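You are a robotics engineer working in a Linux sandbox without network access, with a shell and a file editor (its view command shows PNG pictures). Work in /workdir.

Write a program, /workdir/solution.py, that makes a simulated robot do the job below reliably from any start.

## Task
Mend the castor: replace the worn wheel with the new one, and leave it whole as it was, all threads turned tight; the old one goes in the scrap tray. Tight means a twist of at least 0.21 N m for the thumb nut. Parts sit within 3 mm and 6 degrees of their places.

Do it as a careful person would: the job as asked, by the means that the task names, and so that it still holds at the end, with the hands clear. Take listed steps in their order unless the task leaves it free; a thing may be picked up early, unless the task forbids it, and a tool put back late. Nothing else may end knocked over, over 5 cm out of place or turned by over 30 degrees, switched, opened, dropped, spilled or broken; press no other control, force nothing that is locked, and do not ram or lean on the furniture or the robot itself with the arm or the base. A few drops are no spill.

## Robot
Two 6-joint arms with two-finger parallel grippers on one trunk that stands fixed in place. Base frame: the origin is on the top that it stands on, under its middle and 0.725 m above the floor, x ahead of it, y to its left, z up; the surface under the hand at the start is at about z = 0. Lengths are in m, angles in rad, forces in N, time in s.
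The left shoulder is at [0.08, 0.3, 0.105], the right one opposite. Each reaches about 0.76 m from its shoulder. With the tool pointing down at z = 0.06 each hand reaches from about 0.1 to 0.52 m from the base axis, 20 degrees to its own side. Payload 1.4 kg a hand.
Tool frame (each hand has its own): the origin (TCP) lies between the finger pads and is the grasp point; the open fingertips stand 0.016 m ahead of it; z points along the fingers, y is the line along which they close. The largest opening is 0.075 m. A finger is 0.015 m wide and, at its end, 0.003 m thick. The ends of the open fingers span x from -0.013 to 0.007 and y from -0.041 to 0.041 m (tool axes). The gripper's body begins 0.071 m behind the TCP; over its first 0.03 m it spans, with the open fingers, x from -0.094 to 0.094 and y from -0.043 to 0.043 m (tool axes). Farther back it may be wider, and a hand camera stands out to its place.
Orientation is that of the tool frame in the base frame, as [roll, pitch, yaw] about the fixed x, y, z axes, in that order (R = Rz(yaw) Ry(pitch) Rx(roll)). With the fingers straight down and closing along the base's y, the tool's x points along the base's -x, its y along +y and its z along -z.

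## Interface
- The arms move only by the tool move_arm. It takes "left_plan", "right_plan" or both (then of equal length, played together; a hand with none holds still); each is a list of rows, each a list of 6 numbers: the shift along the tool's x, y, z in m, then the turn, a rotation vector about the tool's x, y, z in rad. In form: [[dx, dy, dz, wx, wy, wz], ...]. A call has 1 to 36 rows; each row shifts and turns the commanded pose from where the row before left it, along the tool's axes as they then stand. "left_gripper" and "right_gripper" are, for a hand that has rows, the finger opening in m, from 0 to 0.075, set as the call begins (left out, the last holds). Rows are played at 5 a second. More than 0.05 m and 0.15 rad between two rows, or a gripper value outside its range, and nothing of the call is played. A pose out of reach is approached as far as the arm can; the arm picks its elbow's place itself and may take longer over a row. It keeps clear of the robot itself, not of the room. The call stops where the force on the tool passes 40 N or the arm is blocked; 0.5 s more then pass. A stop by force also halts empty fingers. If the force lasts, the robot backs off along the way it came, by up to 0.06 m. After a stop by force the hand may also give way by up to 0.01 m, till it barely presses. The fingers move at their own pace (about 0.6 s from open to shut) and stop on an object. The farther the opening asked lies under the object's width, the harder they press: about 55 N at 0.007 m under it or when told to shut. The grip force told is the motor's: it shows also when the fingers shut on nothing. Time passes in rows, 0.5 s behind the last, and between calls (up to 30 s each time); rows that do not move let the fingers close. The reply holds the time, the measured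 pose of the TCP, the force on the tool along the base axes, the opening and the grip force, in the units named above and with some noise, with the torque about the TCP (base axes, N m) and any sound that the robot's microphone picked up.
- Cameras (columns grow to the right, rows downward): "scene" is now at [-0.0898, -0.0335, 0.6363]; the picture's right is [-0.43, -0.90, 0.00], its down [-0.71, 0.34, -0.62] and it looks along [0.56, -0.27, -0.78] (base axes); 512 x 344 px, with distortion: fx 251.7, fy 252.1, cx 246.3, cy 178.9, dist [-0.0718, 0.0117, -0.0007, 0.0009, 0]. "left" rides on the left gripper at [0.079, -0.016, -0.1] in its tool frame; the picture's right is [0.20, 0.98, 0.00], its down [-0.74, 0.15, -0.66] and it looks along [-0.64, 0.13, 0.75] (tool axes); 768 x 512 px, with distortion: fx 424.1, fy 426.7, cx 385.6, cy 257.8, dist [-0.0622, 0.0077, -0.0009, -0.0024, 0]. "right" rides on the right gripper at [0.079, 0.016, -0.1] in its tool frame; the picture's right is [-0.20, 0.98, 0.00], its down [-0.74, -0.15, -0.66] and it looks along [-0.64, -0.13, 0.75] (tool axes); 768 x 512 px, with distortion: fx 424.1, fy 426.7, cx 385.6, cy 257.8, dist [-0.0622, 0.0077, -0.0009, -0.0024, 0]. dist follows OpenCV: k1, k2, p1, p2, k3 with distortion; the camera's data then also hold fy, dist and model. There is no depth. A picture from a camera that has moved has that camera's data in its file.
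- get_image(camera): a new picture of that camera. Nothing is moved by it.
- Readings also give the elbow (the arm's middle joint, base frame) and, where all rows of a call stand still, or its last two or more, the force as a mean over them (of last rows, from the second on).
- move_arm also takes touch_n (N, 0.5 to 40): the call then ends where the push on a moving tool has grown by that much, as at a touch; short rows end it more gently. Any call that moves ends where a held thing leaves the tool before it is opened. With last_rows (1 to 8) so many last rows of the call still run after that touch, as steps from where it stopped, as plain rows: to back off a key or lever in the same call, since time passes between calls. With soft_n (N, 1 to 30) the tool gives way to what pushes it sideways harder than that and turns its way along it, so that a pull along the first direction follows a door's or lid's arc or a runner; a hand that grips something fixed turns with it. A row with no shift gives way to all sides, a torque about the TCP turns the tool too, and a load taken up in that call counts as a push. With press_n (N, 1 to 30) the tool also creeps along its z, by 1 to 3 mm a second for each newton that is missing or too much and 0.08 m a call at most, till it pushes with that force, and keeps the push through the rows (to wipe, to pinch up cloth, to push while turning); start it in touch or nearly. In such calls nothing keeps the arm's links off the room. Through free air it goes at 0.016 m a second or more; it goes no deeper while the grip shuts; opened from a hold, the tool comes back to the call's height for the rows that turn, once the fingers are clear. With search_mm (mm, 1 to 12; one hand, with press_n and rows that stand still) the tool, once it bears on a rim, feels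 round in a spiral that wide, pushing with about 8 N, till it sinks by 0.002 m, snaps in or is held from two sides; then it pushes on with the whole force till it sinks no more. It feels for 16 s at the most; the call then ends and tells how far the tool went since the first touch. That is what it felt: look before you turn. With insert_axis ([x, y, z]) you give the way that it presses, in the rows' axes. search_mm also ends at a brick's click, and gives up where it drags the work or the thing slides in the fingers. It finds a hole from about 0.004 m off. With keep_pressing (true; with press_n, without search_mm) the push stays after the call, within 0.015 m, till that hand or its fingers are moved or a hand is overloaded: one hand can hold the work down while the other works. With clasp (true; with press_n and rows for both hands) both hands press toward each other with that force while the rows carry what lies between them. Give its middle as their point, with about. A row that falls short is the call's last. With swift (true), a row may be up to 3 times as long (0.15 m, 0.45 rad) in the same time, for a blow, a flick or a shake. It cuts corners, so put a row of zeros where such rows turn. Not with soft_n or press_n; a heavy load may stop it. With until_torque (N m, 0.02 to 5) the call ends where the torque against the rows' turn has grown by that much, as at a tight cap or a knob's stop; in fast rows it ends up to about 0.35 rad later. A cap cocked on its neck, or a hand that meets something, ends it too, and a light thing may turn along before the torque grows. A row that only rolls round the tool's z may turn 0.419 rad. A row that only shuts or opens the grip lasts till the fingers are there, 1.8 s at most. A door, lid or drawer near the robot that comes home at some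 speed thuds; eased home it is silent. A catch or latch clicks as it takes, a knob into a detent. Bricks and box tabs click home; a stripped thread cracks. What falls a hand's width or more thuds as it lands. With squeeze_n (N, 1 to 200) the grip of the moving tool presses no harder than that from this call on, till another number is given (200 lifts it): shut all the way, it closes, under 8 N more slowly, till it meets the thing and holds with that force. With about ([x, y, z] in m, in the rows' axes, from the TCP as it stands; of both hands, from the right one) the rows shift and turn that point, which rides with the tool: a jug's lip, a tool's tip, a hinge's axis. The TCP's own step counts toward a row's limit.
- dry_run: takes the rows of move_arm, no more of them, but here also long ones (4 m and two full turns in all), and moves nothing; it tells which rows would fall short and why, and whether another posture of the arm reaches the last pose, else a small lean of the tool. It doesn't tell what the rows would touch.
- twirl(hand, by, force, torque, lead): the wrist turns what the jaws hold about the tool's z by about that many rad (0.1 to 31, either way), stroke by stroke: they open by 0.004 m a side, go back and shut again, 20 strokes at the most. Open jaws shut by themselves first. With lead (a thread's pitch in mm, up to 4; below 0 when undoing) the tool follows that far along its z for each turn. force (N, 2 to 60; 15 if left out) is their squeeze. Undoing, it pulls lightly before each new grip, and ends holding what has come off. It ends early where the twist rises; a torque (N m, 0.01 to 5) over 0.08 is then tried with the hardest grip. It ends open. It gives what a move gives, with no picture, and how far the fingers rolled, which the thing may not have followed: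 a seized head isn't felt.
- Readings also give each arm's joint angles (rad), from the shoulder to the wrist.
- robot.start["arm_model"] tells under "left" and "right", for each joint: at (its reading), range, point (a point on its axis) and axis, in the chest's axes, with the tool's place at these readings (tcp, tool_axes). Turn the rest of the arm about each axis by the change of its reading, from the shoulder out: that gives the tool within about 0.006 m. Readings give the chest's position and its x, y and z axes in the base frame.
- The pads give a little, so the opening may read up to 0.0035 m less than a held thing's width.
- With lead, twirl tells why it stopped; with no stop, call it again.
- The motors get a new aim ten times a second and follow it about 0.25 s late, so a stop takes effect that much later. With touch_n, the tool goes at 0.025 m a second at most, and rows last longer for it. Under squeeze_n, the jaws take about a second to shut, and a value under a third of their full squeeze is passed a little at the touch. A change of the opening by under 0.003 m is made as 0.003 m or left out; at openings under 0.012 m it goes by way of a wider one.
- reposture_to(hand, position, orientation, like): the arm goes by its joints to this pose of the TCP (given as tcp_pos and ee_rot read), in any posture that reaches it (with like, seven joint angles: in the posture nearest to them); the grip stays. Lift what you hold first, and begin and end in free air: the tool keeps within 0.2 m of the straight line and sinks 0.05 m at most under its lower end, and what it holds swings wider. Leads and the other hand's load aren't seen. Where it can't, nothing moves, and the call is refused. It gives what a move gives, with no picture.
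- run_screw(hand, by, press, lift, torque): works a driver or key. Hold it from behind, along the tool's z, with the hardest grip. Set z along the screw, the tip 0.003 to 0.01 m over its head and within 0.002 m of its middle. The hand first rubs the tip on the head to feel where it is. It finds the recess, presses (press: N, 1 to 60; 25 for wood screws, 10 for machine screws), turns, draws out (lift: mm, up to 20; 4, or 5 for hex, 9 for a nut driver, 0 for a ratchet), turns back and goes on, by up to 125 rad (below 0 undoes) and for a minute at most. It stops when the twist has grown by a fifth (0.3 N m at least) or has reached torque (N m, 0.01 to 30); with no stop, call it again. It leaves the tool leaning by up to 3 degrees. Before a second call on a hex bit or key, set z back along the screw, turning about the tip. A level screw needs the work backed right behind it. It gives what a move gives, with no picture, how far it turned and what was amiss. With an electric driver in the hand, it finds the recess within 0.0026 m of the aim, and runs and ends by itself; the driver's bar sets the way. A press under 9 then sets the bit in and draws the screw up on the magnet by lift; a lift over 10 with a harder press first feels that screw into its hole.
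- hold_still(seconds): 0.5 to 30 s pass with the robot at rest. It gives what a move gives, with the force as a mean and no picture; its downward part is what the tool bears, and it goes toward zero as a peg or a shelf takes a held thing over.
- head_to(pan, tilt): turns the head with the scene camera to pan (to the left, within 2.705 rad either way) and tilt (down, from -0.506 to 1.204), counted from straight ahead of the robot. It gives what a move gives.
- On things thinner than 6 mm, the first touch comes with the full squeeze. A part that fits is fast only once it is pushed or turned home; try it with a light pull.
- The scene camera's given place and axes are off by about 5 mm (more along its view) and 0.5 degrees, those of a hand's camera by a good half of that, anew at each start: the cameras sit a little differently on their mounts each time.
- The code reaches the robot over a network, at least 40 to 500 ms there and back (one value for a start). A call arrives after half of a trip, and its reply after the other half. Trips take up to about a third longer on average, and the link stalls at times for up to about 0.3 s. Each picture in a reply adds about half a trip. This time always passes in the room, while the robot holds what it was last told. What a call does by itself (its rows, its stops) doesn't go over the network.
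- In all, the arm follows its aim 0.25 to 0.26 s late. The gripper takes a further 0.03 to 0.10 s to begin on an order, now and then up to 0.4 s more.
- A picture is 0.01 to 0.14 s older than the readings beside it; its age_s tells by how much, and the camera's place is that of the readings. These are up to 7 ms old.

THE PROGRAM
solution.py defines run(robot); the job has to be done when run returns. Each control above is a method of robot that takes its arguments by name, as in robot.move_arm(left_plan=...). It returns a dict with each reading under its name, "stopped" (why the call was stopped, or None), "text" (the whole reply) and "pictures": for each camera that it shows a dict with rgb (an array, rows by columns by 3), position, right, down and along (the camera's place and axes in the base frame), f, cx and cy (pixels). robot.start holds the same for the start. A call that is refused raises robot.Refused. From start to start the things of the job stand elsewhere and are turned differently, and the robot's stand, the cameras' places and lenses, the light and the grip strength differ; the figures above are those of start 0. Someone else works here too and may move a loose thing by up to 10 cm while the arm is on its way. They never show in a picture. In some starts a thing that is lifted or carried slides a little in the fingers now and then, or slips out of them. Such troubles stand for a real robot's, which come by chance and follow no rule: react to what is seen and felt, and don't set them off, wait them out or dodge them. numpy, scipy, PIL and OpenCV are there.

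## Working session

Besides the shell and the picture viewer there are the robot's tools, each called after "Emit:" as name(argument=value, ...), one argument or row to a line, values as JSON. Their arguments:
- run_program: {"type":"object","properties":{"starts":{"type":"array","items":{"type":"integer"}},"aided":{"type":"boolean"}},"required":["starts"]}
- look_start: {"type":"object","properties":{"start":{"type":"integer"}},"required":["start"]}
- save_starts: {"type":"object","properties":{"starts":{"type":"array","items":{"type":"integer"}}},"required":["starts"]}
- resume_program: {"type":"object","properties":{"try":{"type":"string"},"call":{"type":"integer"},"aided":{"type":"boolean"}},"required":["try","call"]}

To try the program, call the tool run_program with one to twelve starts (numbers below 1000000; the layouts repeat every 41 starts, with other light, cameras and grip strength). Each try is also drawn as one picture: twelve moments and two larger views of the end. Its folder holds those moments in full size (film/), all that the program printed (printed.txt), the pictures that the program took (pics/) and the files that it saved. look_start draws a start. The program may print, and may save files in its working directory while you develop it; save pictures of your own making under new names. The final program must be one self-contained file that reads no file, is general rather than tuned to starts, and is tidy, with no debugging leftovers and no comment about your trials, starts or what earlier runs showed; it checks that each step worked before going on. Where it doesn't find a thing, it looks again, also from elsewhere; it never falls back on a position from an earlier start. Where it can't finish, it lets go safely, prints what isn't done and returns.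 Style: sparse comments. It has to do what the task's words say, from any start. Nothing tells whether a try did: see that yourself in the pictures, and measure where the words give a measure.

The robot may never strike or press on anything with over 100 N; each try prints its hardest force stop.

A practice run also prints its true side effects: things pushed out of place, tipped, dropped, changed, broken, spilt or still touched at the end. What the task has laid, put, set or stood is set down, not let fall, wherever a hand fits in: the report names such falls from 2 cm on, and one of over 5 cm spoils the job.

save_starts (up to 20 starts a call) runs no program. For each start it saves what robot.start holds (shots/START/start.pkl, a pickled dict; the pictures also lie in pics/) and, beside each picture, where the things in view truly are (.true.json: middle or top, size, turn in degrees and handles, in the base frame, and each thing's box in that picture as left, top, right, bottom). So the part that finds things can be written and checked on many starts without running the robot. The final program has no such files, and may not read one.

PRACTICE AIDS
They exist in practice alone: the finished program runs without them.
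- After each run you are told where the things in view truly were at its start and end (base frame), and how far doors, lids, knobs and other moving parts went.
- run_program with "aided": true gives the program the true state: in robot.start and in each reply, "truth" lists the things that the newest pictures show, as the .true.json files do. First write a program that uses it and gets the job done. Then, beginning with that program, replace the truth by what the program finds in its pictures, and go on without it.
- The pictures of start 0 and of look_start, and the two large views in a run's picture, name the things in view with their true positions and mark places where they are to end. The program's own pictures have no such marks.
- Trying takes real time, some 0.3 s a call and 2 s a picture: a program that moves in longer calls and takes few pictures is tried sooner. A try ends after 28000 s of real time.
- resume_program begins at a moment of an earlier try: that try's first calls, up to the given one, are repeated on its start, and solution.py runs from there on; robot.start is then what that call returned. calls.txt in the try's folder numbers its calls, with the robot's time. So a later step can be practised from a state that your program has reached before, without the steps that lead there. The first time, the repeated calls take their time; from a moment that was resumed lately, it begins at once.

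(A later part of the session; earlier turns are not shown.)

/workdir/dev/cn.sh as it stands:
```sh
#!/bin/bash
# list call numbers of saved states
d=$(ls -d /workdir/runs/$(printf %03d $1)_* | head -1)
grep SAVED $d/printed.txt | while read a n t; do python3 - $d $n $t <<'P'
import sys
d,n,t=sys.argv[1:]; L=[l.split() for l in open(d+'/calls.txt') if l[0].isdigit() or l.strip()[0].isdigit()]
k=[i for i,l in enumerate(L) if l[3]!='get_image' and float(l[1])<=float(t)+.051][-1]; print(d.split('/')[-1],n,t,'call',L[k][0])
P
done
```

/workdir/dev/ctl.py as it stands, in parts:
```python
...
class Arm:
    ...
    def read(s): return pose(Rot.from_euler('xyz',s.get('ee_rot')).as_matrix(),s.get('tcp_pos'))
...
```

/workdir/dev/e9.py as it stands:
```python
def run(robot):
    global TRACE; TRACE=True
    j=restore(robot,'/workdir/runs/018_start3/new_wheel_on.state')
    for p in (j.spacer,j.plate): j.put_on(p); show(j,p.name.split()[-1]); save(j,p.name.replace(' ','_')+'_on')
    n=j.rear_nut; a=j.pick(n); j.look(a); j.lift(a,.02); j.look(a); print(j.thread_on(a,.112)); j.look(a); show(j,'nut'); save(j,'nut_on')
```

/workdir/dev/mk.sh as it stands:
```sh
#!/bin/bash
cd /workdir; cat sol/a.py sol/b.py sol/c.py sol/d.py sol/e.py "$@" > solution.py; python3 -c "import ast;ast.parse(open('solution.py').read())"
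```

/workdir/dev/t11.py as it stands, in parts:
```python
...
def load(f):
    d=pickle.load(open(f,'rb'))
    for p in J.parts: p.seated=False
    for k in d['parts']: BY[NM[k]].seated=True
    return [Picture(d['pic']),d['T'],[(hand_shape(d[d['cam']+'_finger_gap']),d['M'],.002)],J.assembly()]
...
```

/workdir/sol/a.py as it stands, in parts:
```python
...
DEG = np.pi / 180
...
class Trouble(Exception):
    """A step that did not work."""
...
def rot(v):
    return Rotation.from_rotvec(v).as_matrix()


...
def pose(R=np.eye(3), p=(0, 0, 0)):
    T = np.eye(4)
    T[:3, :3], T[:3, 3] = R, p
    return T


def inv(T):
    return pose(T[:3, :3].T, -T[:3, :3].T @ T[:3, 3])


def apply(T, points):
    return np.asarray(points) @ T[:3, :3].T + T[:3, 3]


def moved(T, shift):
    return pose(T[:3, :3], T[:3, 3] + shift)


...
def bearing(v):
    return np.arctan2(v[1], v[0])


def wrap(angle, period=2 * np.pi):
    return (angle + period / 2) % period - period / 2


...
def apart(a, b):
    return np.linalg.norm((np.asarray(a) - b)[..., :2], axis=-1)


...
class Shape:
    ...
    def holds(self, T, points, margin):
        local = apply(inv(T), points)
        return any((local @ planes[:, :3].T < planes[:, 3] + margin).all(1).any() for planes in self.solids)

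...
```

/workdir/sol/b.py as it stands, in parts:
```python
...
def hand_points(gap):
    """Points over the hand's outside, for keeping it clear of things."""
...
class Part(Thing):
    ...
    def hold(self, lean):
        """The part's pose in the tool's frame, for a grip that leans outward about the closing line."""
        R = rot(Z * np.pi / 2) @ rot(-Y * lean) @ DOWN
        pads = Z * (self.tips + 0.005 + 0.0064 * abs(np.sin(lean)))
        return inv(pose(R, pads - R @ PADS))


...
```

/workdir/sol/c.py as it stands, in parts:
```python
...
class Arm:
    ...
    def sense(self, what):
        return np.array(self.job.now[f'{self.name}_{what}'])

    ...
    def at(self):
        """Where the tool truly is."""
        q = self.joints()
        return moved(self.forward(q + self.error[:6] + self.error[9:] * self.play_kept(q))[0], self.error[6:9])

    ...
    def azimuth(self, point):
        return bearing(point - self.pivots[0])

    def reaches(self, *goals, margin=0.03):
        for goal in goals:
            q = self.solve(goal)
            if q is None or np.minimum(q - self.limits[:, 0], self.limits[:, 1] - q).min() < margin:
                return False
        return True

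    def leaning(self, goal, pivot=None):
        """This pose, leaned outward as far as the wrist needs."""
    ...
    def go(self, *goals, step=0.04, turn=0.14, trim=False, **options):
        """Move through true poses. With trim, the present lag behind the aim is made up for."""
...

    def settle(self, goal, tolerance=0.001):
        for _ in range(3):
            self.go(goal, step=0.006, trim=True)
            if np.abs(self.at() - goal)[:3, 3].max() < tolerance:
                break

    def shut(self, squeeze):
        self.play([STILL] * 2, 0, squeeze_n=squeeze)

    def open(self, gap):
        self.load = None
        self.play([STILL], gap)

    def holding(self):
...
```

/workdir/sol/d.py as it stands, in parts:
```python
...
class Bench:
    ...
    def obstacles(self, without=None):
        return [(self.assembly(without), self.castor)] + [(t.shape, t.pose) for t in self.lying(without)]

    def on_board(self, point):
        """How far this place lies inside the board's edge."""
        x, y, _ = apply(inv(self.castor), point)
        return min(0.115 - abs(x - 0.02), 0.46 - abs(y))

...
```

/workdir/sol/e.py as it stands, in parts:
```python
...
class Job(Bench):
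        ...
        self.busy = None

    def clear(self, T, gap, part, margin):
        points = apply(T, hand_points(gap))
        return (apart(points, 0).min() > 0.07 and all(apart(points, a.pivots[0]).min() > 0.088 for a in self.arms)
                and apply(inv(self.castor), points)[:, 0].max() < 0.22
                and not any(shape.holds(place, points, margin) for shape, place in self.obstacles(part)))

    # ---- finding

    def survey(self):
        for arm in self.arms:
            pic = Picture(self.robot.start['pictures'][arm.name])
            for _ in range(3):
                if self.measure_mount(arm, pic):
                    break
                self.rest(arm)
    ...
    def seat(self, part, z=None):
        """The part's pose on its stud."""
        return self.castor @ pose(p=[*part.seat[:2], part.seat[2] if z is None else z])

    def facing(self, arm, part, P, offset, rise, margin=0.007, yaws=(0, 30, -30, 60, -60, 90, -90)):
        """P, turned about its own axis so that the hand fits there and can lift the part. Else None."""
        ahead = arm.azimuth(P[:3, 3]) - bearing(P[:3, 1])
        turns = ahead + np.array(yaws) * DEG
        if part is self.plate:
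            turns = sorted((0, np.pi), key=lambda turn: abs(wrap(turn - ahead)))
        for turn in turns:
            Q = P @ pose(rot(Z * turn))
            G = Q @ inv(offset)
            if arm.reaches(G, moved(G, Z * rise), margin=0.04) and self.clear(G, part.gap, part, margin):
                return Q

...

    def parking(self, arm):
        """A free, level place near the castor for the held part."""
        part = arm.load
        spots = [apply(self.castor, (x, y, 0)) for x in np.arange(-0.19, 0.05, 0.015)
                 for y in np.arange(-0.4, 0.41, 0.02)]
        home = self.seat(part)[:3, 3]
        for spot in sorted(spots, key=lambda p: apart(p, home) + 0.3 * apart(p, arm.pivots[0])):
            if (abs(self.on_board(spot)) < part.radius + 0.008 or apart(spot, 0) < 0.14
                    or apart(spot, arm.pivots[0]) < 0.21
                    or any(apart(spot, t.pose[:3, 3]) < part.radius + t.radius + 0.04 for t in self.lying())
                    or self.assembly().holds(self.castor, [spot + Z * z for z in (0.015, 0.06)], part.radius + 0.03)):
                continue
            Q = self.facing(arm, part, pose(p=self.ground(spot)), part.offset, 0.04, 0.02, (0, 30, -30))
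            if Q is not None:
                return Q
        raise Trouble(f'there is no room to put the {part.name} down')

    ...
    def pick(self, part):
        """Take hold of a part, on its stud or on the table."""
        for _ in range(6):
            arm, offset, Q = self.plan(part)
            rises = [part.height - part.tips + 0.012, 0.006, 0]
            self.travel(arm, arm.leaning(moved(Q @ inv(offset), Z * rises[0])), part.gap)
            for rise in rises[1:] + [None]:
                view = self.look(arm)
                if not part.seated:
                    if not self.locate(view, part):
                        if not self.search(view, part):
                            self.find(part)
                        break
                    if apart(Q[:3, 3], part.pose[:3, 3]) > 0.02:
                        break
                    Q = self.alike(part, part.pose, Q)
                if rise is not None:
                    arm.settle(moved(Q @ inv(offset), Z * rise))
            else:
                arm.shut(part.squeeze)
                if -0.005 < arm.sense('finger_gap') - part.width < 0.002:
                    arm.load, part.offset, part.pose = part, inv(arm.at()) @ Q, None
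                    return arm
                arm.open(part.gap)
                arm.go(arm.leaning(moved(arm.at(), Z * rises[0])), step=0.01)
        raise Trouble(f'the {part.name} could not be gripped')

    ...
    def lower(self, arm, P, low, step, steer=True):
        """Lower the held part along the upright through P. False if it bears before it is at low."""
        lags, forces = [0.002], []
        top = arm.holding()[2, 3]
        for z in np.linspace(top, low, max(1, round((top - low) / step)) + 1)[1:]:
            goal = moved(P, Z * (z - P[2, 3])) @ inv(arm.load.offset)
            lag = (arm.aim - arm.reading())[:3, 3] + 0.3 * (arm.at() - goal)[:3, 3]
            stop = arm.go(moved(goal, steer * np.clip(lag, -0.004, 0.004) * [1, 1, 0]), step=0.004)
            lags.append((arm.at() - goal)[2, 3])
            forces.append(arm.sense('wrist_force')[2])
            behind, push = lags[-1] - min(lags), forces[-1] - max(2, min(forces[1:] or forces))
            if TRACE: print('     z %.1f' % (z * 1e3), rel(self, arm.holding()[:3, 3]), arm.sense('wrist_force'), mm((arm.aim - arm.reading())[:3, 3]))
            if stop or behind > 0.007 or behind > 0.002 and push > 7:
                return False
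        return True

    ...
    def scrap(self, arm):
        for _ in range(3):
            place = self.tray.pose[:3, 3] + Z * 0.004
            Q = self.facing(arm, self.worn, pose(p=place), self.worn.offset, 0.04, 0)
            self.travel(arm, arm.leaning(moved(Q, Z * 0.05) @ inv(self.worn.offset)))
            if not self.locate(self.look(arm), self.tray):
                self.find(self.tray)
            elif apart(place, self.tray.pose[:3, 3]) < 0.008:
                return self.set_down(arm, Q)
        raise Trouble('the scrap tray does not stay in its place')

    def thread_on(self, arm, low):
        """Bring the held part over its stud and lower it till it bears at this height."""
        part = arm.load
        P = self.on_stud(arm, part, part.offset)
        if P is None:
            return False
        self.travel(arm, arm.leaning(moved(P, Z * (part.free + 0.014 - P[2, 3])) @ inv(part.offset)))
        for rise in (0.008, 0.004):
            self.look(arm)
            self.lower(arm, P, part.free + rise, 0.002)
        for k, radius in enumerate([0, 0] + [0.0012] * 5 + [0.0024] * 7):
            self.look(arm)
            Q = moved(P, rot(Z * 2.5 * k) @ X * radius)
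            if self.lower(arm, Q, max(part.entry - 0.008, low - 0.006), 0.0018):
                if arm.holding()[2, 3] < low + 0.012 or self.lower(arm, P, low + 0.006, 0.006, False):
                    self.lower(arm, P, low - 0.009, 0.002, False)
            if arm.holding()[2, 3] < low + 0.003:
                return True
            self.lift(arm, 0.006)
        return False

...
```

Emit:
resume_program(
  try="018_start3",
  call=381,
  aided=true,
)

```text
start 3: the program crashed; ended at 588 s after 18 calls; force stops 3, the hardest at 46 N; side effects: castor spacer is still touched; picture: runs/019_start3/film.png
truly, at the start (base frame, m): new wheel middle [0.257, 0.381, 0.031], turned -5.0 degrees; side plate middle [0.3, -0.059, 0.099], turned -90.0 degrees; thumb nut middle [0.3, -0.103, 0.111], turned -90.0 degrees; thumb nut middle [0.3, -0.015, 0.111], turned -90.0 degrees; yellow axle cap middle [0.3, -0.015, 0.126], turned -90.0 degrees; worn wheel middle [0.3, -0.015, 0.059], turned -90.0 degrees; scrap tray top [0.31, -0.35, 0.013], turned -90.0 degrees; scrap tray middle [0.31, -0.35, 0.023], turned -90.0 degrees; castor fork in its holder middle [0.3, -0.078, 0.068], turned -90.0 degrees; repair board middle [0.32, -0.015, 0.005], turned -90.0 degrees; ginger sweet carton back flap middle [0.365, -0.645, 0.215], turned to 106.0 degrees (shut 0.0, open 108.0); castor leaflet middle [0.628, 0.012, 0.133], turned -90.0 degrees; yut throwing stick middle [0.43, 0.682, 0.046], turned -90.0 degrees; yut throwing stick middle [0.43, 0.714, 0.046], turned -90.0 degrees; game tray middle [0.43, 0.73, 0.05], turned -180.0 degrees
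truly, at the end (base frame, m): new wheel middle [0.3, -0.016, 0.059], turned -80.0 degrees; white spacer middle [0.191, -0.196, 0.021], turned -101.0 degrees; side plate middle [0.128, 0.13, 0.005], turned -92.0 degrees; thumb nut middle [0.142, 0.008, 0.007], turned 104.0 degrees; thumb nut middle [0.14, -0.075, 0.007], turned 15.0 degrees; yellow axle cap middle [0.17, -0.135, 0.008], turned -114.0 degrees; worn wheel middle [0.311, -0.351, 0.035], turned -150.0 degrees; castor fork in its holder middle [0.3, -0.077, 0.068], turned -90.0 degrees; scrap tray middle [0.31, -0.35, 0.023], turned -90.0 degrees; repair board middle [0.32, -0.015, 0.005], turned -90.0 degrees; yut throwing stick middle [0.43, 0.682, 0.046], turned -90.0 degrees
truly, parts that move: ginger sweet carton back flap turns from 0 (shut) to 108 (open) degrees: 106 at the start, 106 to 106 on the way, 106 at the end
PLAN spacer right lean 3.0 at [-114.9 -180.2   -0.5] yaw 60.0
L64 r t574 sc 0.62/71 inn [ 0.2  0.1 -0.2] 0.1 tcp [-117.9 -179.6   40.2]
  loc   spacer 0.86/82 at [-114.7 -180.7   -1. ] tilt [0.6 0.1] hd 130.8
L65 r t578 sc 0.60/52 inn [0.2 0.8 0. ] 0.2 tcp [-114.4 -181.5   23.8]
  loc   spacer 0.84/79 at [-114.5 -180.5   -1.9] tilt [0.7 0.1] hd 130.8
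   ! stopped in row 2 (right hand): the force on the tool passed its limit at 46 N (the readings are from after the stop); the commanded pose is now the me ['stops so far: 1, the hardest at 46 N']
   ! stopped in row 2 (right hand): the force on the tool passed its limit at 45 N (the readings are from after the stop); the commanded pose is now the me ['stops so far: 2, the hardest at 46 N']
   ! stopped in row 2 (right hand): the force on the tool passed its limit at 46 N (the readings are from after the stop); the commanded pose is now the me ['stops so far: 3, the hardest at 46 N']
L66 r t583 sc 0.59/50 inn [0.2 0.6 0. ] 0.2 tcp [-114.6 -181.5   23.7]
  loc   spacer 0.85/80 at [-114.8 -180.4   -2. ] tilt [0.9 0.3] hd 130.8
   ! None ['stops so far: 3, the hardest at 46 N']
  picked gap 19.6 off [ 0.9  8.  25.3]
L67 r t586 sc 0.58/61 inn [ 0.6  0.4 -0.2] 0.2 tcp [-106.9 -178.9   23.4] | spacer 0.76/52 off [ 0.1  0.1 25.2] at [-106.6 -177.7   -1.8] tilt [-1.2 -0.3]
   ! None ['stops so far: 3, the hardest at 46 N']
  lift True -> [-107.1 -180.    14.1] F [-0.6  0.4 -1.9]
L68 r t588 sc 0.60/82 inn [-0.5 -0.6 -1.4] 0.3 tcp [-107.8 -181.4   37.9] | spacer 0.74/51 off [ 0.1  0.1 25.3] at [-107.7 -180.5   12.6] tilt [-0.5  0.4]
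Traceback (most recent call last):
  File "solution.py", line 1249, in run
    for p in (j.spacer,j.plate): j.put_on(p); show(j,p.name.split()[-1]); save(j,p.name.replace(' ','_')+'_on')
                                 ~~~~~~~~^^^
  File "solution.py", line 1129, in put_on
    raise Trouble(f'the {part.name} does not go on')
<run_path>.Trouble: the spacer does not go on
```

```bash
cd /workdir; cat runs/019*/printed.txt | cut -c1-190 | head -150; dev/cn.sh 19
```

```text
PLAN spacer right lean 3.0 at [-114.9 -180.2   -0.5] yaw 60.0
L64 r t574 sc 0.62/71 inn [ 0.2  0.1 -0.2] 0.1 tcp [-117.9 -179.6   40.2]
  loc   spacer 0.86/82 at [-114.7 -180.7   -1. ] tilt [0.6 0.1] hd 130.8
L65 r t578 sc 0.60/52 inn [0.2 0.8 0. ] 0.2 tcp [-114.4 -181.5   23.8]
  loc   spacer 0.84/79 at [-114.5 -180.5   -1.9] tilt [0.7 0.1] hd 130.8
   ! stopped in row 2 (right hand): the force on the tool passed its limit at 46 N (the readings are from after the stop); the commanded pose is now the me ['stops so far: 1, the hardest at 
   ! stopped in row 2 (right hand): the force on the tool passed its limit at 45 N (the readings are from after the stop); the commanded pose is now the me ['stops so far: 2, the hardest at 
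   ! stopped in row 2 (right hand): the force on the tool passed its limit at 46 N (the readings are from after the stop); the commanded pose is now the me ['stops so far: 3, the hardest at 
L66 r t583 sc 0.59/50 inn [0.2 0.6 0. ] 0.2 tcp [-114.6 -181.5   23.7]
  loc   spacer 0.85/80 at [-114.8 -180.4   -2. ] tilt [0.9 0.3] hd 130.8
   ! None ['stops so far: 3, the hardest at 46 N']
  picked gap 19.6 off [ 0.9  8.  25.3]
L67 r t586 sc 0.58/61 inn [ 0.6  0.4 -0.2] 0.2 tcp [-106.9 -178.9   23.4] | spacer 0.76/52 off [ 0.1  0.1 25.2] at [-106.6 -177.7   -1.8] tilt [-1.2 -0.3]
   ! None ['stops so far: 3, the hardest at 46 N']
  lift True -> [-107.1 -180.    14.1] F [-0.6  0.4 -1.9]
L68 r t588 sc 0.60/82 inn [-0.5 -0.6 -1.4] 0.3 tcp [-107.8 -181.4   37.9] | spacer 0.74/51 off [ 0.1  0.1 25.3] at [-107.7 -180.5   12.6] tilt [-0.5  0.4]
Traceback (most recent call last):
  File "solution.py", line 1249, in run
    for p in (j.spacer,j.plate): j.put_on(p); show(j,p.name.split()[-1]); save(j,p.name.replace(' ','_')+'_on')
                                 ~~~~~~~~^^^
  File "solution.py", line 1129, in put_on
    raise Trouble(f'the {part.name} does not go on')
<run_path>.Trouble: the spacer does not go on
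```

```bash
cd /workdir; ls runs/019_start3/film; python3 - <<'E'
import cv2,glob,numpy as np
fs=sorted(glob.glob('runs/019_start3/film/*'))
ims=[cv2.imread(f) for f in fs if f.endswith(('png','jpg'))]
print([i.shape for i in ims])
sel=[cv2.resize(ims[k][90:290,200:450],None,fx=3,fy=3,interpolation=cv2.INTER_CUBIC) for k in (5,8)]
import pickle
h=[cv2.resize(pickle.load(open('runs/019_start3/p%03d.pkl'%k,'rb'))['pic']['rgb'][::-1,::-1,::-1],(750,500)) for k in (66,67)]
cv2.imwrite('pics/m.png',np.vstack([np.hstack(sel),np.hstack(h)]))
E
```

```text
00_482s.png
01_482s.png
02_507s.png
03_507s.png
04_507s.png
05_534s.png
06_534s.png
07_564s.png
08_564s.png
09_564s.png
10_588s.png
11_588s.png
[(400, 640, 3), (400, 640, 3), (400, 640, 3), (400, 640, 3), (400, 640, 3), (400, 640, 3), (400, 640, 3), (400, 640, 3), (400, 640, 3), (400, 640, 3), (400, 640, 3), (400, 640, 3)]
```

View /workdir/pics/m.png

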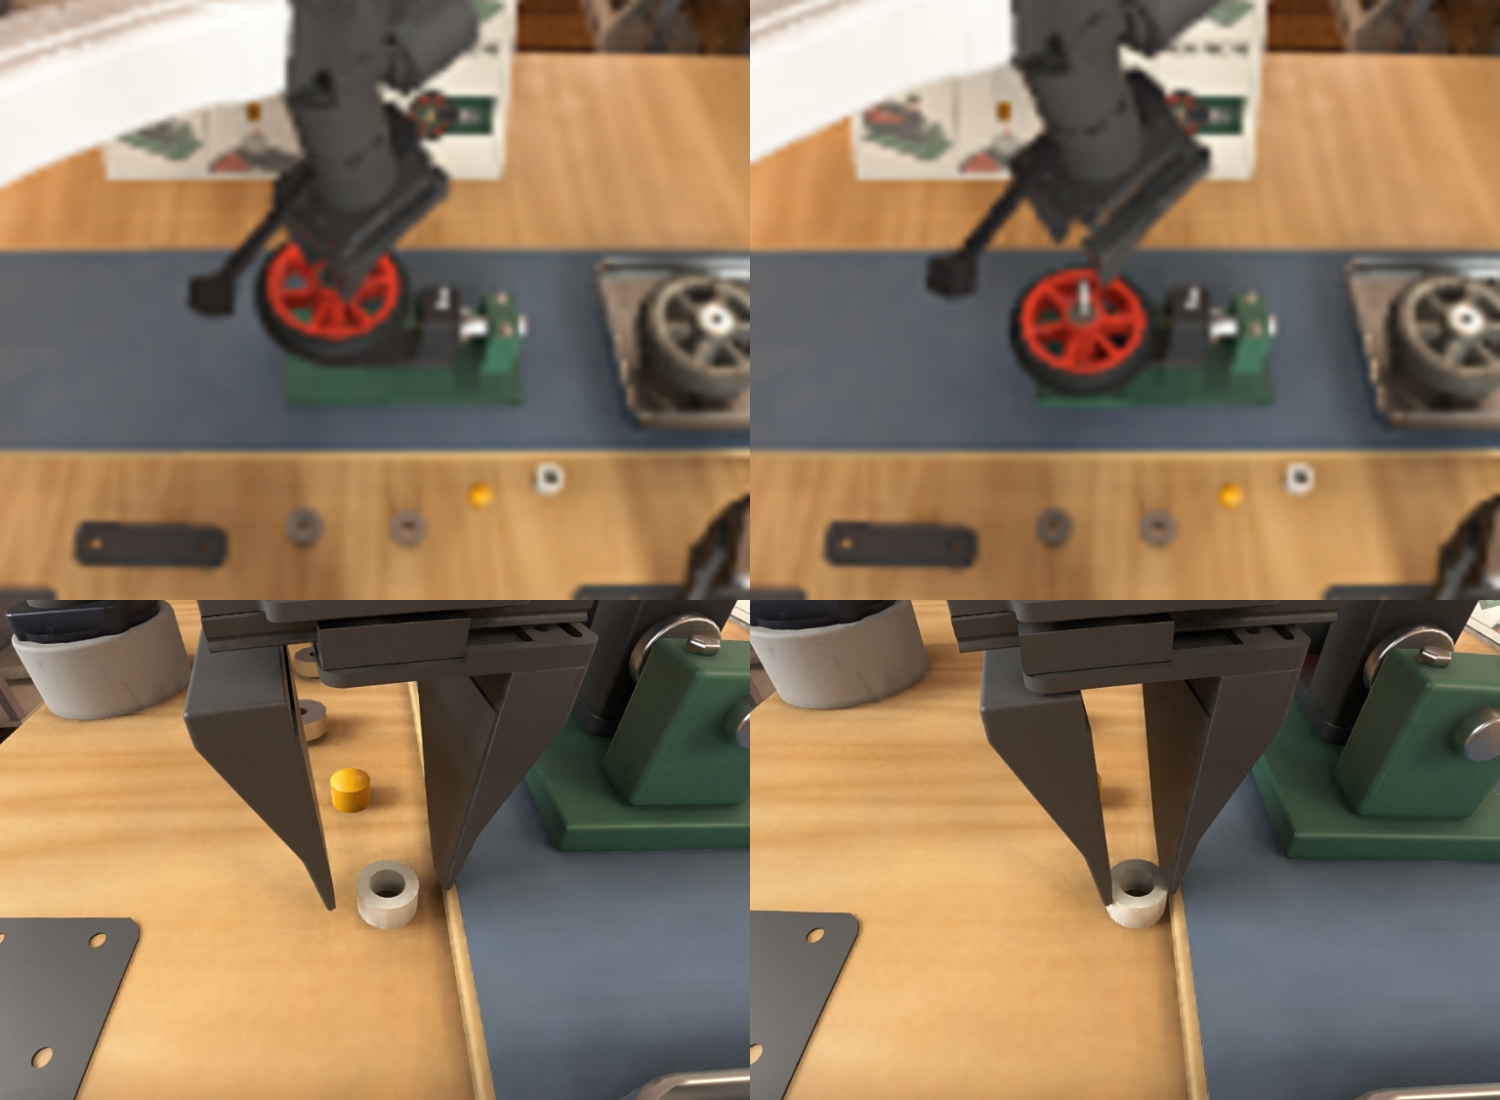

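```bash
cd /workdir; python3 - <<'E'
s=open('sol/e.py').read()
old=s[s.index("    def clear(self"):s.index("    # ---- finding")]
new='''    def clear(self, T, gap, part, margin):
        """Whether the hand at this pose keeps off the robot, the leaflet, the board's edge and all things."""
        points = apply(T, hand_points(gap))
        return (apart(points, 0).min() > 0.07
                and all(apart(points, arm.pivots[0]).min() > 0.088 for arm in self.arms)
                and apply(inv(self.castor), points)[:, 0].max() < 0.24
                and (T[2, 3] > 0.0235 or self.on_board(points[points[:, 2] < 0.01]).max() < -margin)
                and not any(shape.holds(place, points, margin) for shape, place in self.obstacles(part)))

'''
s=s.replace(old,new)
s=s.replace('''                    or apart(spot, arm.pivots[0]) < 0.21
''','''                    or min(apart(spot, a.pivots[0]) for a in self.arms) < 0.2 + part.radius / 2
''').replace("part.radius + 0.008 or","part.radius + 0.025 or")
s=s.replace('''                if rise is not None:
                    arm.settle(moved(Q @ inv(offset), Z * rise))
''','''                if rise is not None and not arm.settle(moved(Q @ inv(offset), Z * rise)):
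                    break
''')
open('sol/e.py','w').write(s)
s=open('sol/d.py').read()
s=s.replace('''        x, y, _ = apply(inv(self.castor), point)
        return min(0.115 - abs(x - 0.02), 0.46 - abs(y))''','''        x, y, _ = apply(inv(self.castor), point).T
        return np.minimum(0.115 - abs(x - 0.02), 0.46 - abs(y))''')
open('sol/d.py','w').write(s)
s=open('sol/c.py').read()
old=s[s.index("    def settle(self"):s.index("    def shut")]
s=s.replace(old,'''    def settle(self, goal, tolerance=0.001):
        """Go down to this pose and make up for the lag. False if the hand lands on something."""
        push = max(0, self.sense('wrist_force')[2])
        for k in range(3):
            stop = self.go(goal, step=0.004, trim=k > 0)
            miss = (self.at() - goal)[:3, 3]
            if stop or miss[2] > 0.002 and self.sense('wrist_force')[2] > push + 10:
                return False
            if np.abs(miss).max() < tolerance:
                break
        return True

''')
open('sol/c.py','w').write(s)
E
sed -i "s/(T\[2, 3\] > 0.0235 or self.on_board(points\[points\[:, 2\] < 0.01\]).max() < -margin)/(self.on_board(points[points[:, 2] < 0.007]) < -margin).all()/" sol/e.py
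dev/mk.sh dev/hook.py dev/e9.py
```

```text
(no output)
```

Emit:
resume_program(
  try="018_start3",
  call=381,
  aided=true,
)

```text
start 3: the program crashed; ended at 586 s after 18 calls; force stops 0; side effects: castor spacer is still touched; picture: runs/020_start3/film.png
truly, at the start (base frame, m): new wheel middle [0.257, 0.381, 0.031], turned -5.0 degrees; side plate middle [0.3, -0.059, 0.099], turned -90.0 degrees; thumb nut middle [0.3, -0.103, 0.111], turned -90.0 degrees; thumb nut middle [0.3, -0.015, 0.111], turned -90.0 degrees; yellow axle cap middle [0.3, -0.015, 0.126], turned -90.0 degrees; worn wheel middle [0.3, -0.015, 0.059], turned -90.0 degrees; scrap tray top [0.31, -0.35, 0.013], turned -90.0 degrees; scrap tray middle [0.31, -0.35, 0.023], turned -90.0 degrees; castor fork in its holder middle [0.3, -0.078, 0.068], turned -90.0 degrees; repair board middle [0.32, -0.015, 0.005], turned -90.0 degrees; ginger sweet carton back flap middle [0.365, -0.645, 0.215], turned to 106.0 degrees (shut 0.0, open 108.0); castor leaflet middle [0.628, 0.012, 0.133], turned -90.0 degrees; yut throwing stick middle [0.43, 0.682, 0.046], turned -90.0 degrees; yut throwing stick middle [0.43, 0.714, 0.046], turned -90.0 degrees; game tray middle [0.43, 0.73, 0.05], turned -180.0 degrees
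truly, at the end (base frame, m): new wheel middle [0.3, -0.015, 0.059], turned -80.0 degrees; white spacer middle [0.18, -0.191, 0.027], turned -81.0 degrees; side plate middle [0.128, 0.13, 0.005], turned -92.0 degrees; thumb nut middle [0.142, 0.008, 0.007], turned 104.0 degrees; thumb nut middle [0.14, -0.075, 0.007], turned 15.0 degrees; yellow axle cap middle [0.17, -0.135, 0.008], turned -114.0 degrees; worn wheel middle [0.311, -0.351, 0.035], turned -150.0 degrees; scrap tray top [0.31, -0.35, 0.013], turned -90.0 degrees; castor fork in its holder middle [0.3, -0.077, 0.068], turned -90.0 degrees; scrap tray middle [0.31, -0.35, 0.023], turned -90.0 degrees; repair board middle [0.32, -0.015, 0.005], turned -90.0 degrees; yut throwing stick middle [0.43, 0.682, 0.046], turned -90.0 degrees
truly, parts that move: ginger sweet carton back flap turns from 0 (shut) to 108 (open) degrees: 106 at the start, 106 to 106 on the way, 106 at the end; ginger sweet carton left flap turns from 0 (shut) to 108 (open) degrees: 100 at the start, 100 to 100 on the way, 100 at the end
PLAN spacer right lean 3.0 at [-114.9 -180.2   -0.5] yaw -60.0
L64 r t572 sc 0.65/94 inn [0.8 1.9 1.2] 0.3 tcp [-119.3 -176.1   41.7]
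  loc   spacer 0.84/80 at [-113.6 -179.8    0.3] tilt [ 0.4 -0.1] hd 130.8
L65 r t576 sc 0.72/71 inn [ 0.2 -0.4  0.5] 0.2 tcp [-114.  -180.6   24.1]
  loc   spacer 0.82/77 at [-113.8 -180.2    0.8] tilt [0.4 0.2] hd 130.8
L66 r t580 sc 0.74/57 inn [ 0.   0.  -0.1] 0.3 tcp [-115.4 -180.1   18.2]
  loc   spacer 0.83/78 at [-114.4 -179.9    0.6] tilt [0.3 0.3] hd 130.9
  picked gap 20.7 off [ 0.1 -0.5 17.9]
L67 r t583 sc 0.72/65 inn [0.3 0.1 0.2] 0.0 tcp [-114.6 -179.    18.8] | spacer 0.87/56 off [ 0.  -0.1 17.7] at [-113.9 -179.4    1.1] tilt [0.2 0.2]
  lift True -> [-116.7 -177.3   21.3] F [-1.  -0.7 -2.5]
L68 r t586 sc 0.63/92 inn [0.1 0.6 0. ] 0.1 tcp [-117.2 -176.3   39. ] | spacer 0.85/59 off [ 1.9 -0.1 17.7] at [-118.3 -176.    21.2] tilt [-2.9  1.1]
Traceback (most recent call last):
  File "solution.py", line 1258, in run
    for p in (j.spacer,j.plate): j.put_on(p); show(j,p.name.split()[-1]); save(j,p.name.replace(' ','_')+'_on')
                                 ~~~~~~~~^^^
  File "solution.py", line 1138, in put_on
    raise Trouble(f'the {part.name} does not go on')
<run_path>.Trouble: the spacer does not go on
```

```bash
cd /workdir; cat runs/020*/printed.txt | cut -c1-190 | head -150; dev/cn.sh 20
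```

```text
PLAN spacer right lean 3.0 at [-114.9 -180.2   -0.5] yaw -60.0
L64 r t572 sc 0.65/94 inn [0.8 1.9 1.2] 0.3 tcp [-119.3 -176.1   41.7]
  loc   spacer 0.84/80 at [-113.6 -179.8    0.3] tilt [ 0.4 -0.1] hd 130.8
L65 r t576 sc 0.72/71 inn [ 0.2 -0.4  0.5] 0.2 tcp [-114.  -180.6   24.1]
  loc   spacer 0.82/77 at [-113.8 -180.2    0.8] tilt [0.4 0.2] hd 130.8
L66 r t580 sc 0.74/57 inn [ 0.   0.  -0.1] 0.3 tcp [-115.4 -180.1   18.2]
  loc   spacer 0.83/78 at [-114.4 -179.9    0.6] tilt [0.3 0.3] hd 130.9
  picked gap 20.7 off [ 0.1 -0.5 17.9]
L67 r t583 sc 0.72/65 inn [0.3 0.1 0.2] 0.0 tcp [-114.6 -179.    18.8] | spacer 0.87/56 off [ 0.  -0.1 17.7] at [-113.9 -179.4    1.1] tilt [0.2 0.2]
  lift True -> [-116.7 -177.3   21.3] F [-1.  -0.7 -2.5]
L68 r t586 sc 0.63/92 inn [0.1 0.6 0. ] 0.1 tcp [-117.2 -176.3   39. ] | spacer 0.85/59 off [ 1.9 -0.1 17.7] at [-118.3 -176.    21.2] tilt [-2.9  1.1]
Traceback (most recent call last):
  File "solution.py", line 1258, in run
    for p in (j.spacer,j.plate): j.put_on(p); show(j,p.name.split()[-1]); save(j,p.name.replace(' ','_')+'_on')
                                 ~~~~~~~~^^^
  File "solution.py", line 1138, in put_on
    raise Trouble(f'the {part.name} does not go on')
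<run_path>.Trouble: the spacer does not go on
```

```bash
cd /workdir; python3 - <<'E'
s=open('sol/e.py').read()
old=s[s.index("    def facing(self"):s.index("    def parking")]
new='''    def facing(self, arm, part, P, offset, rise, margin, spare=0.03, yaws=(0, 30, -30, 60, -60, 90, -90)):
        """P, turned about its own axis so that the hand fits there and can lift the part. Else None."""
        ahead = arm.azimuth(P[:3, 3]) - bearing(P[:3, 1])
        turns = ahead + np.array(yaws) * DEG
        if part is self.plate:
            turns = sorted((0, np.pi), key=lambda turn: abs(wrap(turn - ahead)))
        for turn in turns:
            Q = P @ pose(rot(Z * turn))
            G = Q @ inv(offset)
            if arm.reaches(G, moved(G, Z * rise), margin=spare) and self.clear(G, part.gap, part, margin):
                return Q

    def on_stud(self, arm, part, offset, spare):
        rise = part.free + 0.004 - part.seat[2]
        return self.facing(arm, part, self.seat(part), offset, rise, -0.004, spare, [0])

    def in_tray(self, arm, offset):
        return self.facing(arm, self.worn, pose(p=self.tray.pose[:3, 3] + Z * 0.004), offset, 0.04, 0)

    def plan(self, part):
        """The arm, grip and pose to take a part by: with the least lean that serves both ends of its way."""
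        start = self.seat(part) if part.seated else part.pose
        for margin, spare in ((0.007, 0.14), (0.007, 0.04), (0.002, 0.04), (-0.002, 0.04)):
            for lean in np.arange(0, 34, 3) * DEG:
                for arm in sorted(self.arms, key=lambda a: apart(a.pivots[0], start[:3, 3])):
                    offset = part.hold(lean)
                    Q = self.on_stud(arm, part, offset, spare)
                    if part is self.worn and self.in_tray(arm, offset) is None:
                        continue
                    if not part.seated and (Q is not None or part is self.worn):
                        Q = self.facing(arm, part, start, offset, 0.035, margin)
                    if Q is not None:
                        return arm, offset, Q
        raise Trouble(f'no hand can get at the {part.name}')

'''
s=s.replace(old,new)
s=s.replace("part.offset, 0.04, 0.02, (0, 30, -30))","part.offset, 0.04, 0.015, yaws=(0, 30, -30))")
s=s.replace("P = self.on_stud(arm, part, part.offset)\n","P = self.on_stud(arm, part, part.offset, -0.01)\n")
s=s.replace('''            place = self.tray.pose[:3, 3] + Z * 0.004
            Q = self.facing(arm, self.worn, pose(p=place), self.worn.offset, 0.04, 0)
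''','''            Q = self.in_tray(arm, self.worn.offset)
''').replace("apart(place, self.tray.pose[:3, 3]) < 0.008","apart(Q[:3, 3], self.tray.pose[:3, 3]) < 0.008")
s=s.replace("            goal = moved(P, Z * (z - P[2, 3])) @ inv(arm.load.offset)\n","            goal = arm.leaning(moved(P, Z * (z - P[2, 3])) @ inv(arm.load.offset))\n")
open('sol/e.py','w').write(s)
s=open('sol/c.py').read()
s=s.replace("def reaches(self, *goals, margin=0.03)","def reaches(self, *goals, margin=0.015)")
open('sol/c.py','w').write(s)
E
dev/mk.sh dev/hook.py dev/e9.py
```

```text
(no output)
```

Emit:
resume_program(
  try="018_start3",
  call=381,
  aided=true,
)

```text
start 3: the program ran to its end; ended at 719 s after 150 calls; force stops 0; side effects: castor nut0 is still touched; picture: runs/021_start3/film.png
truly, at the start (base frame, m): new wheel middle [0.257, 0.381, 0.031], turned -5.0 degrees; side plate middle [0.3, -0.059, 0.099], turned -90.0 degrees; thumb nut middle [0.3, -0.103, 0.111], turned -90.0 degrees; thumb nut middle [0.3, -0.015, 0.111], turned -90.0 degrees; yellow axle cap middle [0.3, -0.015, 0.126], turned -90.0 degrees; worn wheel middle [0.3, -0.015, 0.059], turned -90.0 degrees; scrap tray top [0.31, -0.35, 0.013], turned -90.0 degrees; scrap tray middle [0.31, -0.35, 0.023], turned -90.0 degrees; castor fork in its holder middle [0.3, -0.078, 0.068], turned -90.0 degrees; repair board middle [0.32, -0.015, 0.005], turned -90.0 degrees; ginger sweet carton back flap middle [0.365, -0.645, 0.215], turned to 106.0 degrees (shut 0.0, open 108.0); castor leaflet middle [0.628, 0.012, 0.133], turned -90.0 degrees; yut throwing stick middle [0.43, 0.682, 0.046], turned -90.0 degrees; yut throwing stick middle [0.43, 0.714, 0.046], turned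 -90.0 degrees; game tray middle [0.43, 0.73, 0.05], turned -180.0 degrees
truly, at the end (base frame, m): new wheel middle [0.3, -0.015, 0.059], turned -80.0 degrees; white spacer middle [0.299, -0.015, 0.087], turned -33.0 degrees; side plate middle [0.3, -0.06, 0.099], turned -91.0 degrees; thumb nut middle [0.3, -0.103, 0.118], turned 60.0 degrees; thumb nut middle [0.14, -0.075, 0.007], turned 15.0 degrees; yellow axle cap middle [0.17, -0.135, 0.008], turned -114.0 degrees; worn wheel middle [0.311, -0.351, 0.035], turned -150.0 degrees; scrap tray top [0.31, -0.35, 0.013], turned -90.0 degrees; castor fork in its holder middle [0.3, -0.077, 0.068], turned -90.0 degrees; repair board middle [0.32, -0.015, 0.005], turned -90.0 degrees; scrap tray middle [0.31, -0.35, 0.023], turned -90.0 degrees; castor leaflet middle [0.628, 0.012, 0.133], turned -90.0 degrees; yut throwing stick middle [0.43, 0.682, 0.046], turned -90.0 degrees
truly, parts that move: ginger sweet carton back flap turns from 0 (shut) to 108 (open) degrees: 106 at the start, 106 to 106 on the way, 106 at the end; ginger sweet carton left flap turns from 0 (shut) to 108 (open) degrees: 100 at the start, 100 to 100 on the way, 100 at the end
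3] 0.1 tcp [-158.3   21.9   19.9]
  loc   rear nut 0.72/79 at [-158.9   21.9    2.5] tilt [ 0.5 -0.6] hd 104.6
  picked gap 27.4 off [ 0.1 -0.1 18. ]
L85 r t694 sc 0.70/56 inn [ 0.3 -0.1  0.3] 0.1 tcp [-158.4   21.9   20.8] | rear nut 0.68/52 off [-0.8  0.  17.7] at [-158.5   22.8    3.1] tilt [ 1.1 -0.3]
  lift True -> [-157.7   25.9   23.2] F [ 0.5  0.3 -3.1]
L86 r t696 sc 0.72/82 inn [ 0.1 -0.4 -1.1] 0.3 tcp [-157.5   24.5   39.8] | rear nut 0.65/50 off [-0.8 -0.1 17.8] at [-157.5   25.4   22. ] tilt [ 1.1 -0.1]
L87 r t702 sc 0.71/493 inn [ 0.  -0.2  0. ] 0.4 tcp [ -1.1 -87.8 149.7] | rear nut 0.63/48 off [-0.9 -0.1 17.8] at [ -0.4 -87.2 131.9] tilt [ 0.3 -0.3]
     z 130.2 [ -0.4 -87.6 130. ] [-2.3 -2.  -1.4] [ 1.5 -0.9  0.3]
     z 128.4 [  0.4 -88.1 129.5] [-2.6 -0.4 -2. ] [ 1.3 -0.6 -0.9]
     z 126.7 [  0.  -87.8 127.5] [-1.7 -1.5 -2. ] [ 1.7 -0.8 -0.6]
  lower True -> [  0.  -87.8 127.5] F [-1.7 -1.5 -2. ]
L88 r t705 sc 0.71/480 inn [-0.3  0.2  0.1] 0.1 tcp [ -0.9 -88.1 145.5] | rear nut 0.59/46 off [-1.  -0.1 17.9] at [ -0.2 -87.5 127.5] tilt [ 0.6 -0.1]
     z 125.1 [ -0.6 -87.5 126.2] [1.8 1.9 0.7] [ 2.6 -1.2 -0.9]
     z 122.7 [ -0.2 -87.8 123.7] [1.8 2.1 0.9] [ 2.9 -1.3 -0.9]
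  lower True -> [ -0.2 -87.8 123.7] F [1.8 2.1 0.9]
L89 r t708 sc 0.70/472 inn [0.1 0.3 0.1] 0.1 tcp [ -0.8 -88.  141.8] | rear nut 0.59/45 off [-1.1 -0.1 18. ] at [  0.  -87.5 123.8] tilt [ 0.5 -0.1]
     z 121.9 [  0.8 -87.6 123.1] [0.4 1.3 0.4] [ 2.5 -1.5 -1. ]
     z 120.1 [  0.6 -88.1 121. ] [2.2 2.3 0.7] [ 2.4 -1.2 -0.8]
     z 118.2 [  0.9 -87.4 119.1] [1.7 1.8 1.6] [ 2.  -1.8 -0.7]
     z 116.3 [  0.4 -88.  115.9] [2.8 2.7 1.4] [ 2.1 -1.7  0.6]
     z 114.4 [  0.  -87.9 114.1] [2.3 2.3 1. ] [ 2.6 -1.8  0.5]
     z 112.6 [  1.1 -88.2 113.5] [0.1 0.  0.4] [ 1.8 -1.6 -0.7]
     z 110.7 [  1.  -87.9 111. ] [3.2 3.8 4.2] [ 1.5 -1.7 -0.3]
  lower True -> [  1.  -87.9 111. ] F [3.2 3.8 4.2]
     z 109.0 [  0.  -86.8 110.5] [3.3 1.3 6.3] [ 0.5 -1.  -1.5]
     z 107.0 [  0.1 -86.8 110.4] [ 4.4  2.8 10.4] [ 0.5 -1.  -3.4]
     z 105.0 [ -0.1 -86.7 110. ] [ 4.3  2.  14.8] [ 0.8 -1.1 -5.1]
     z 103.0 [  0.  -86.6 109.6] [ 3.3  0.9 18.2] [ 0.7 -1.2 -6.7]
  lower False -> [  0.  -86.6 109.6] F [ 3.3  0.9 18.2]
True
L90 r t718 sc 0.68/446 inn [ 1.1 -1.   1.4] 0.3 tcp [  0.  -88.4 128.9] | rear nut 0.60/46 off [-1.2 -0.2 18.2] at [  1.2 -87.6 110.8] tilt [ 0.  -0.5]
     truth thumb nut [  0. -89. 118.] 60.0 0
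     truth thumb nut [-160.  -61.    7.] 15.0 0
SAVED nut_on 718.3
```

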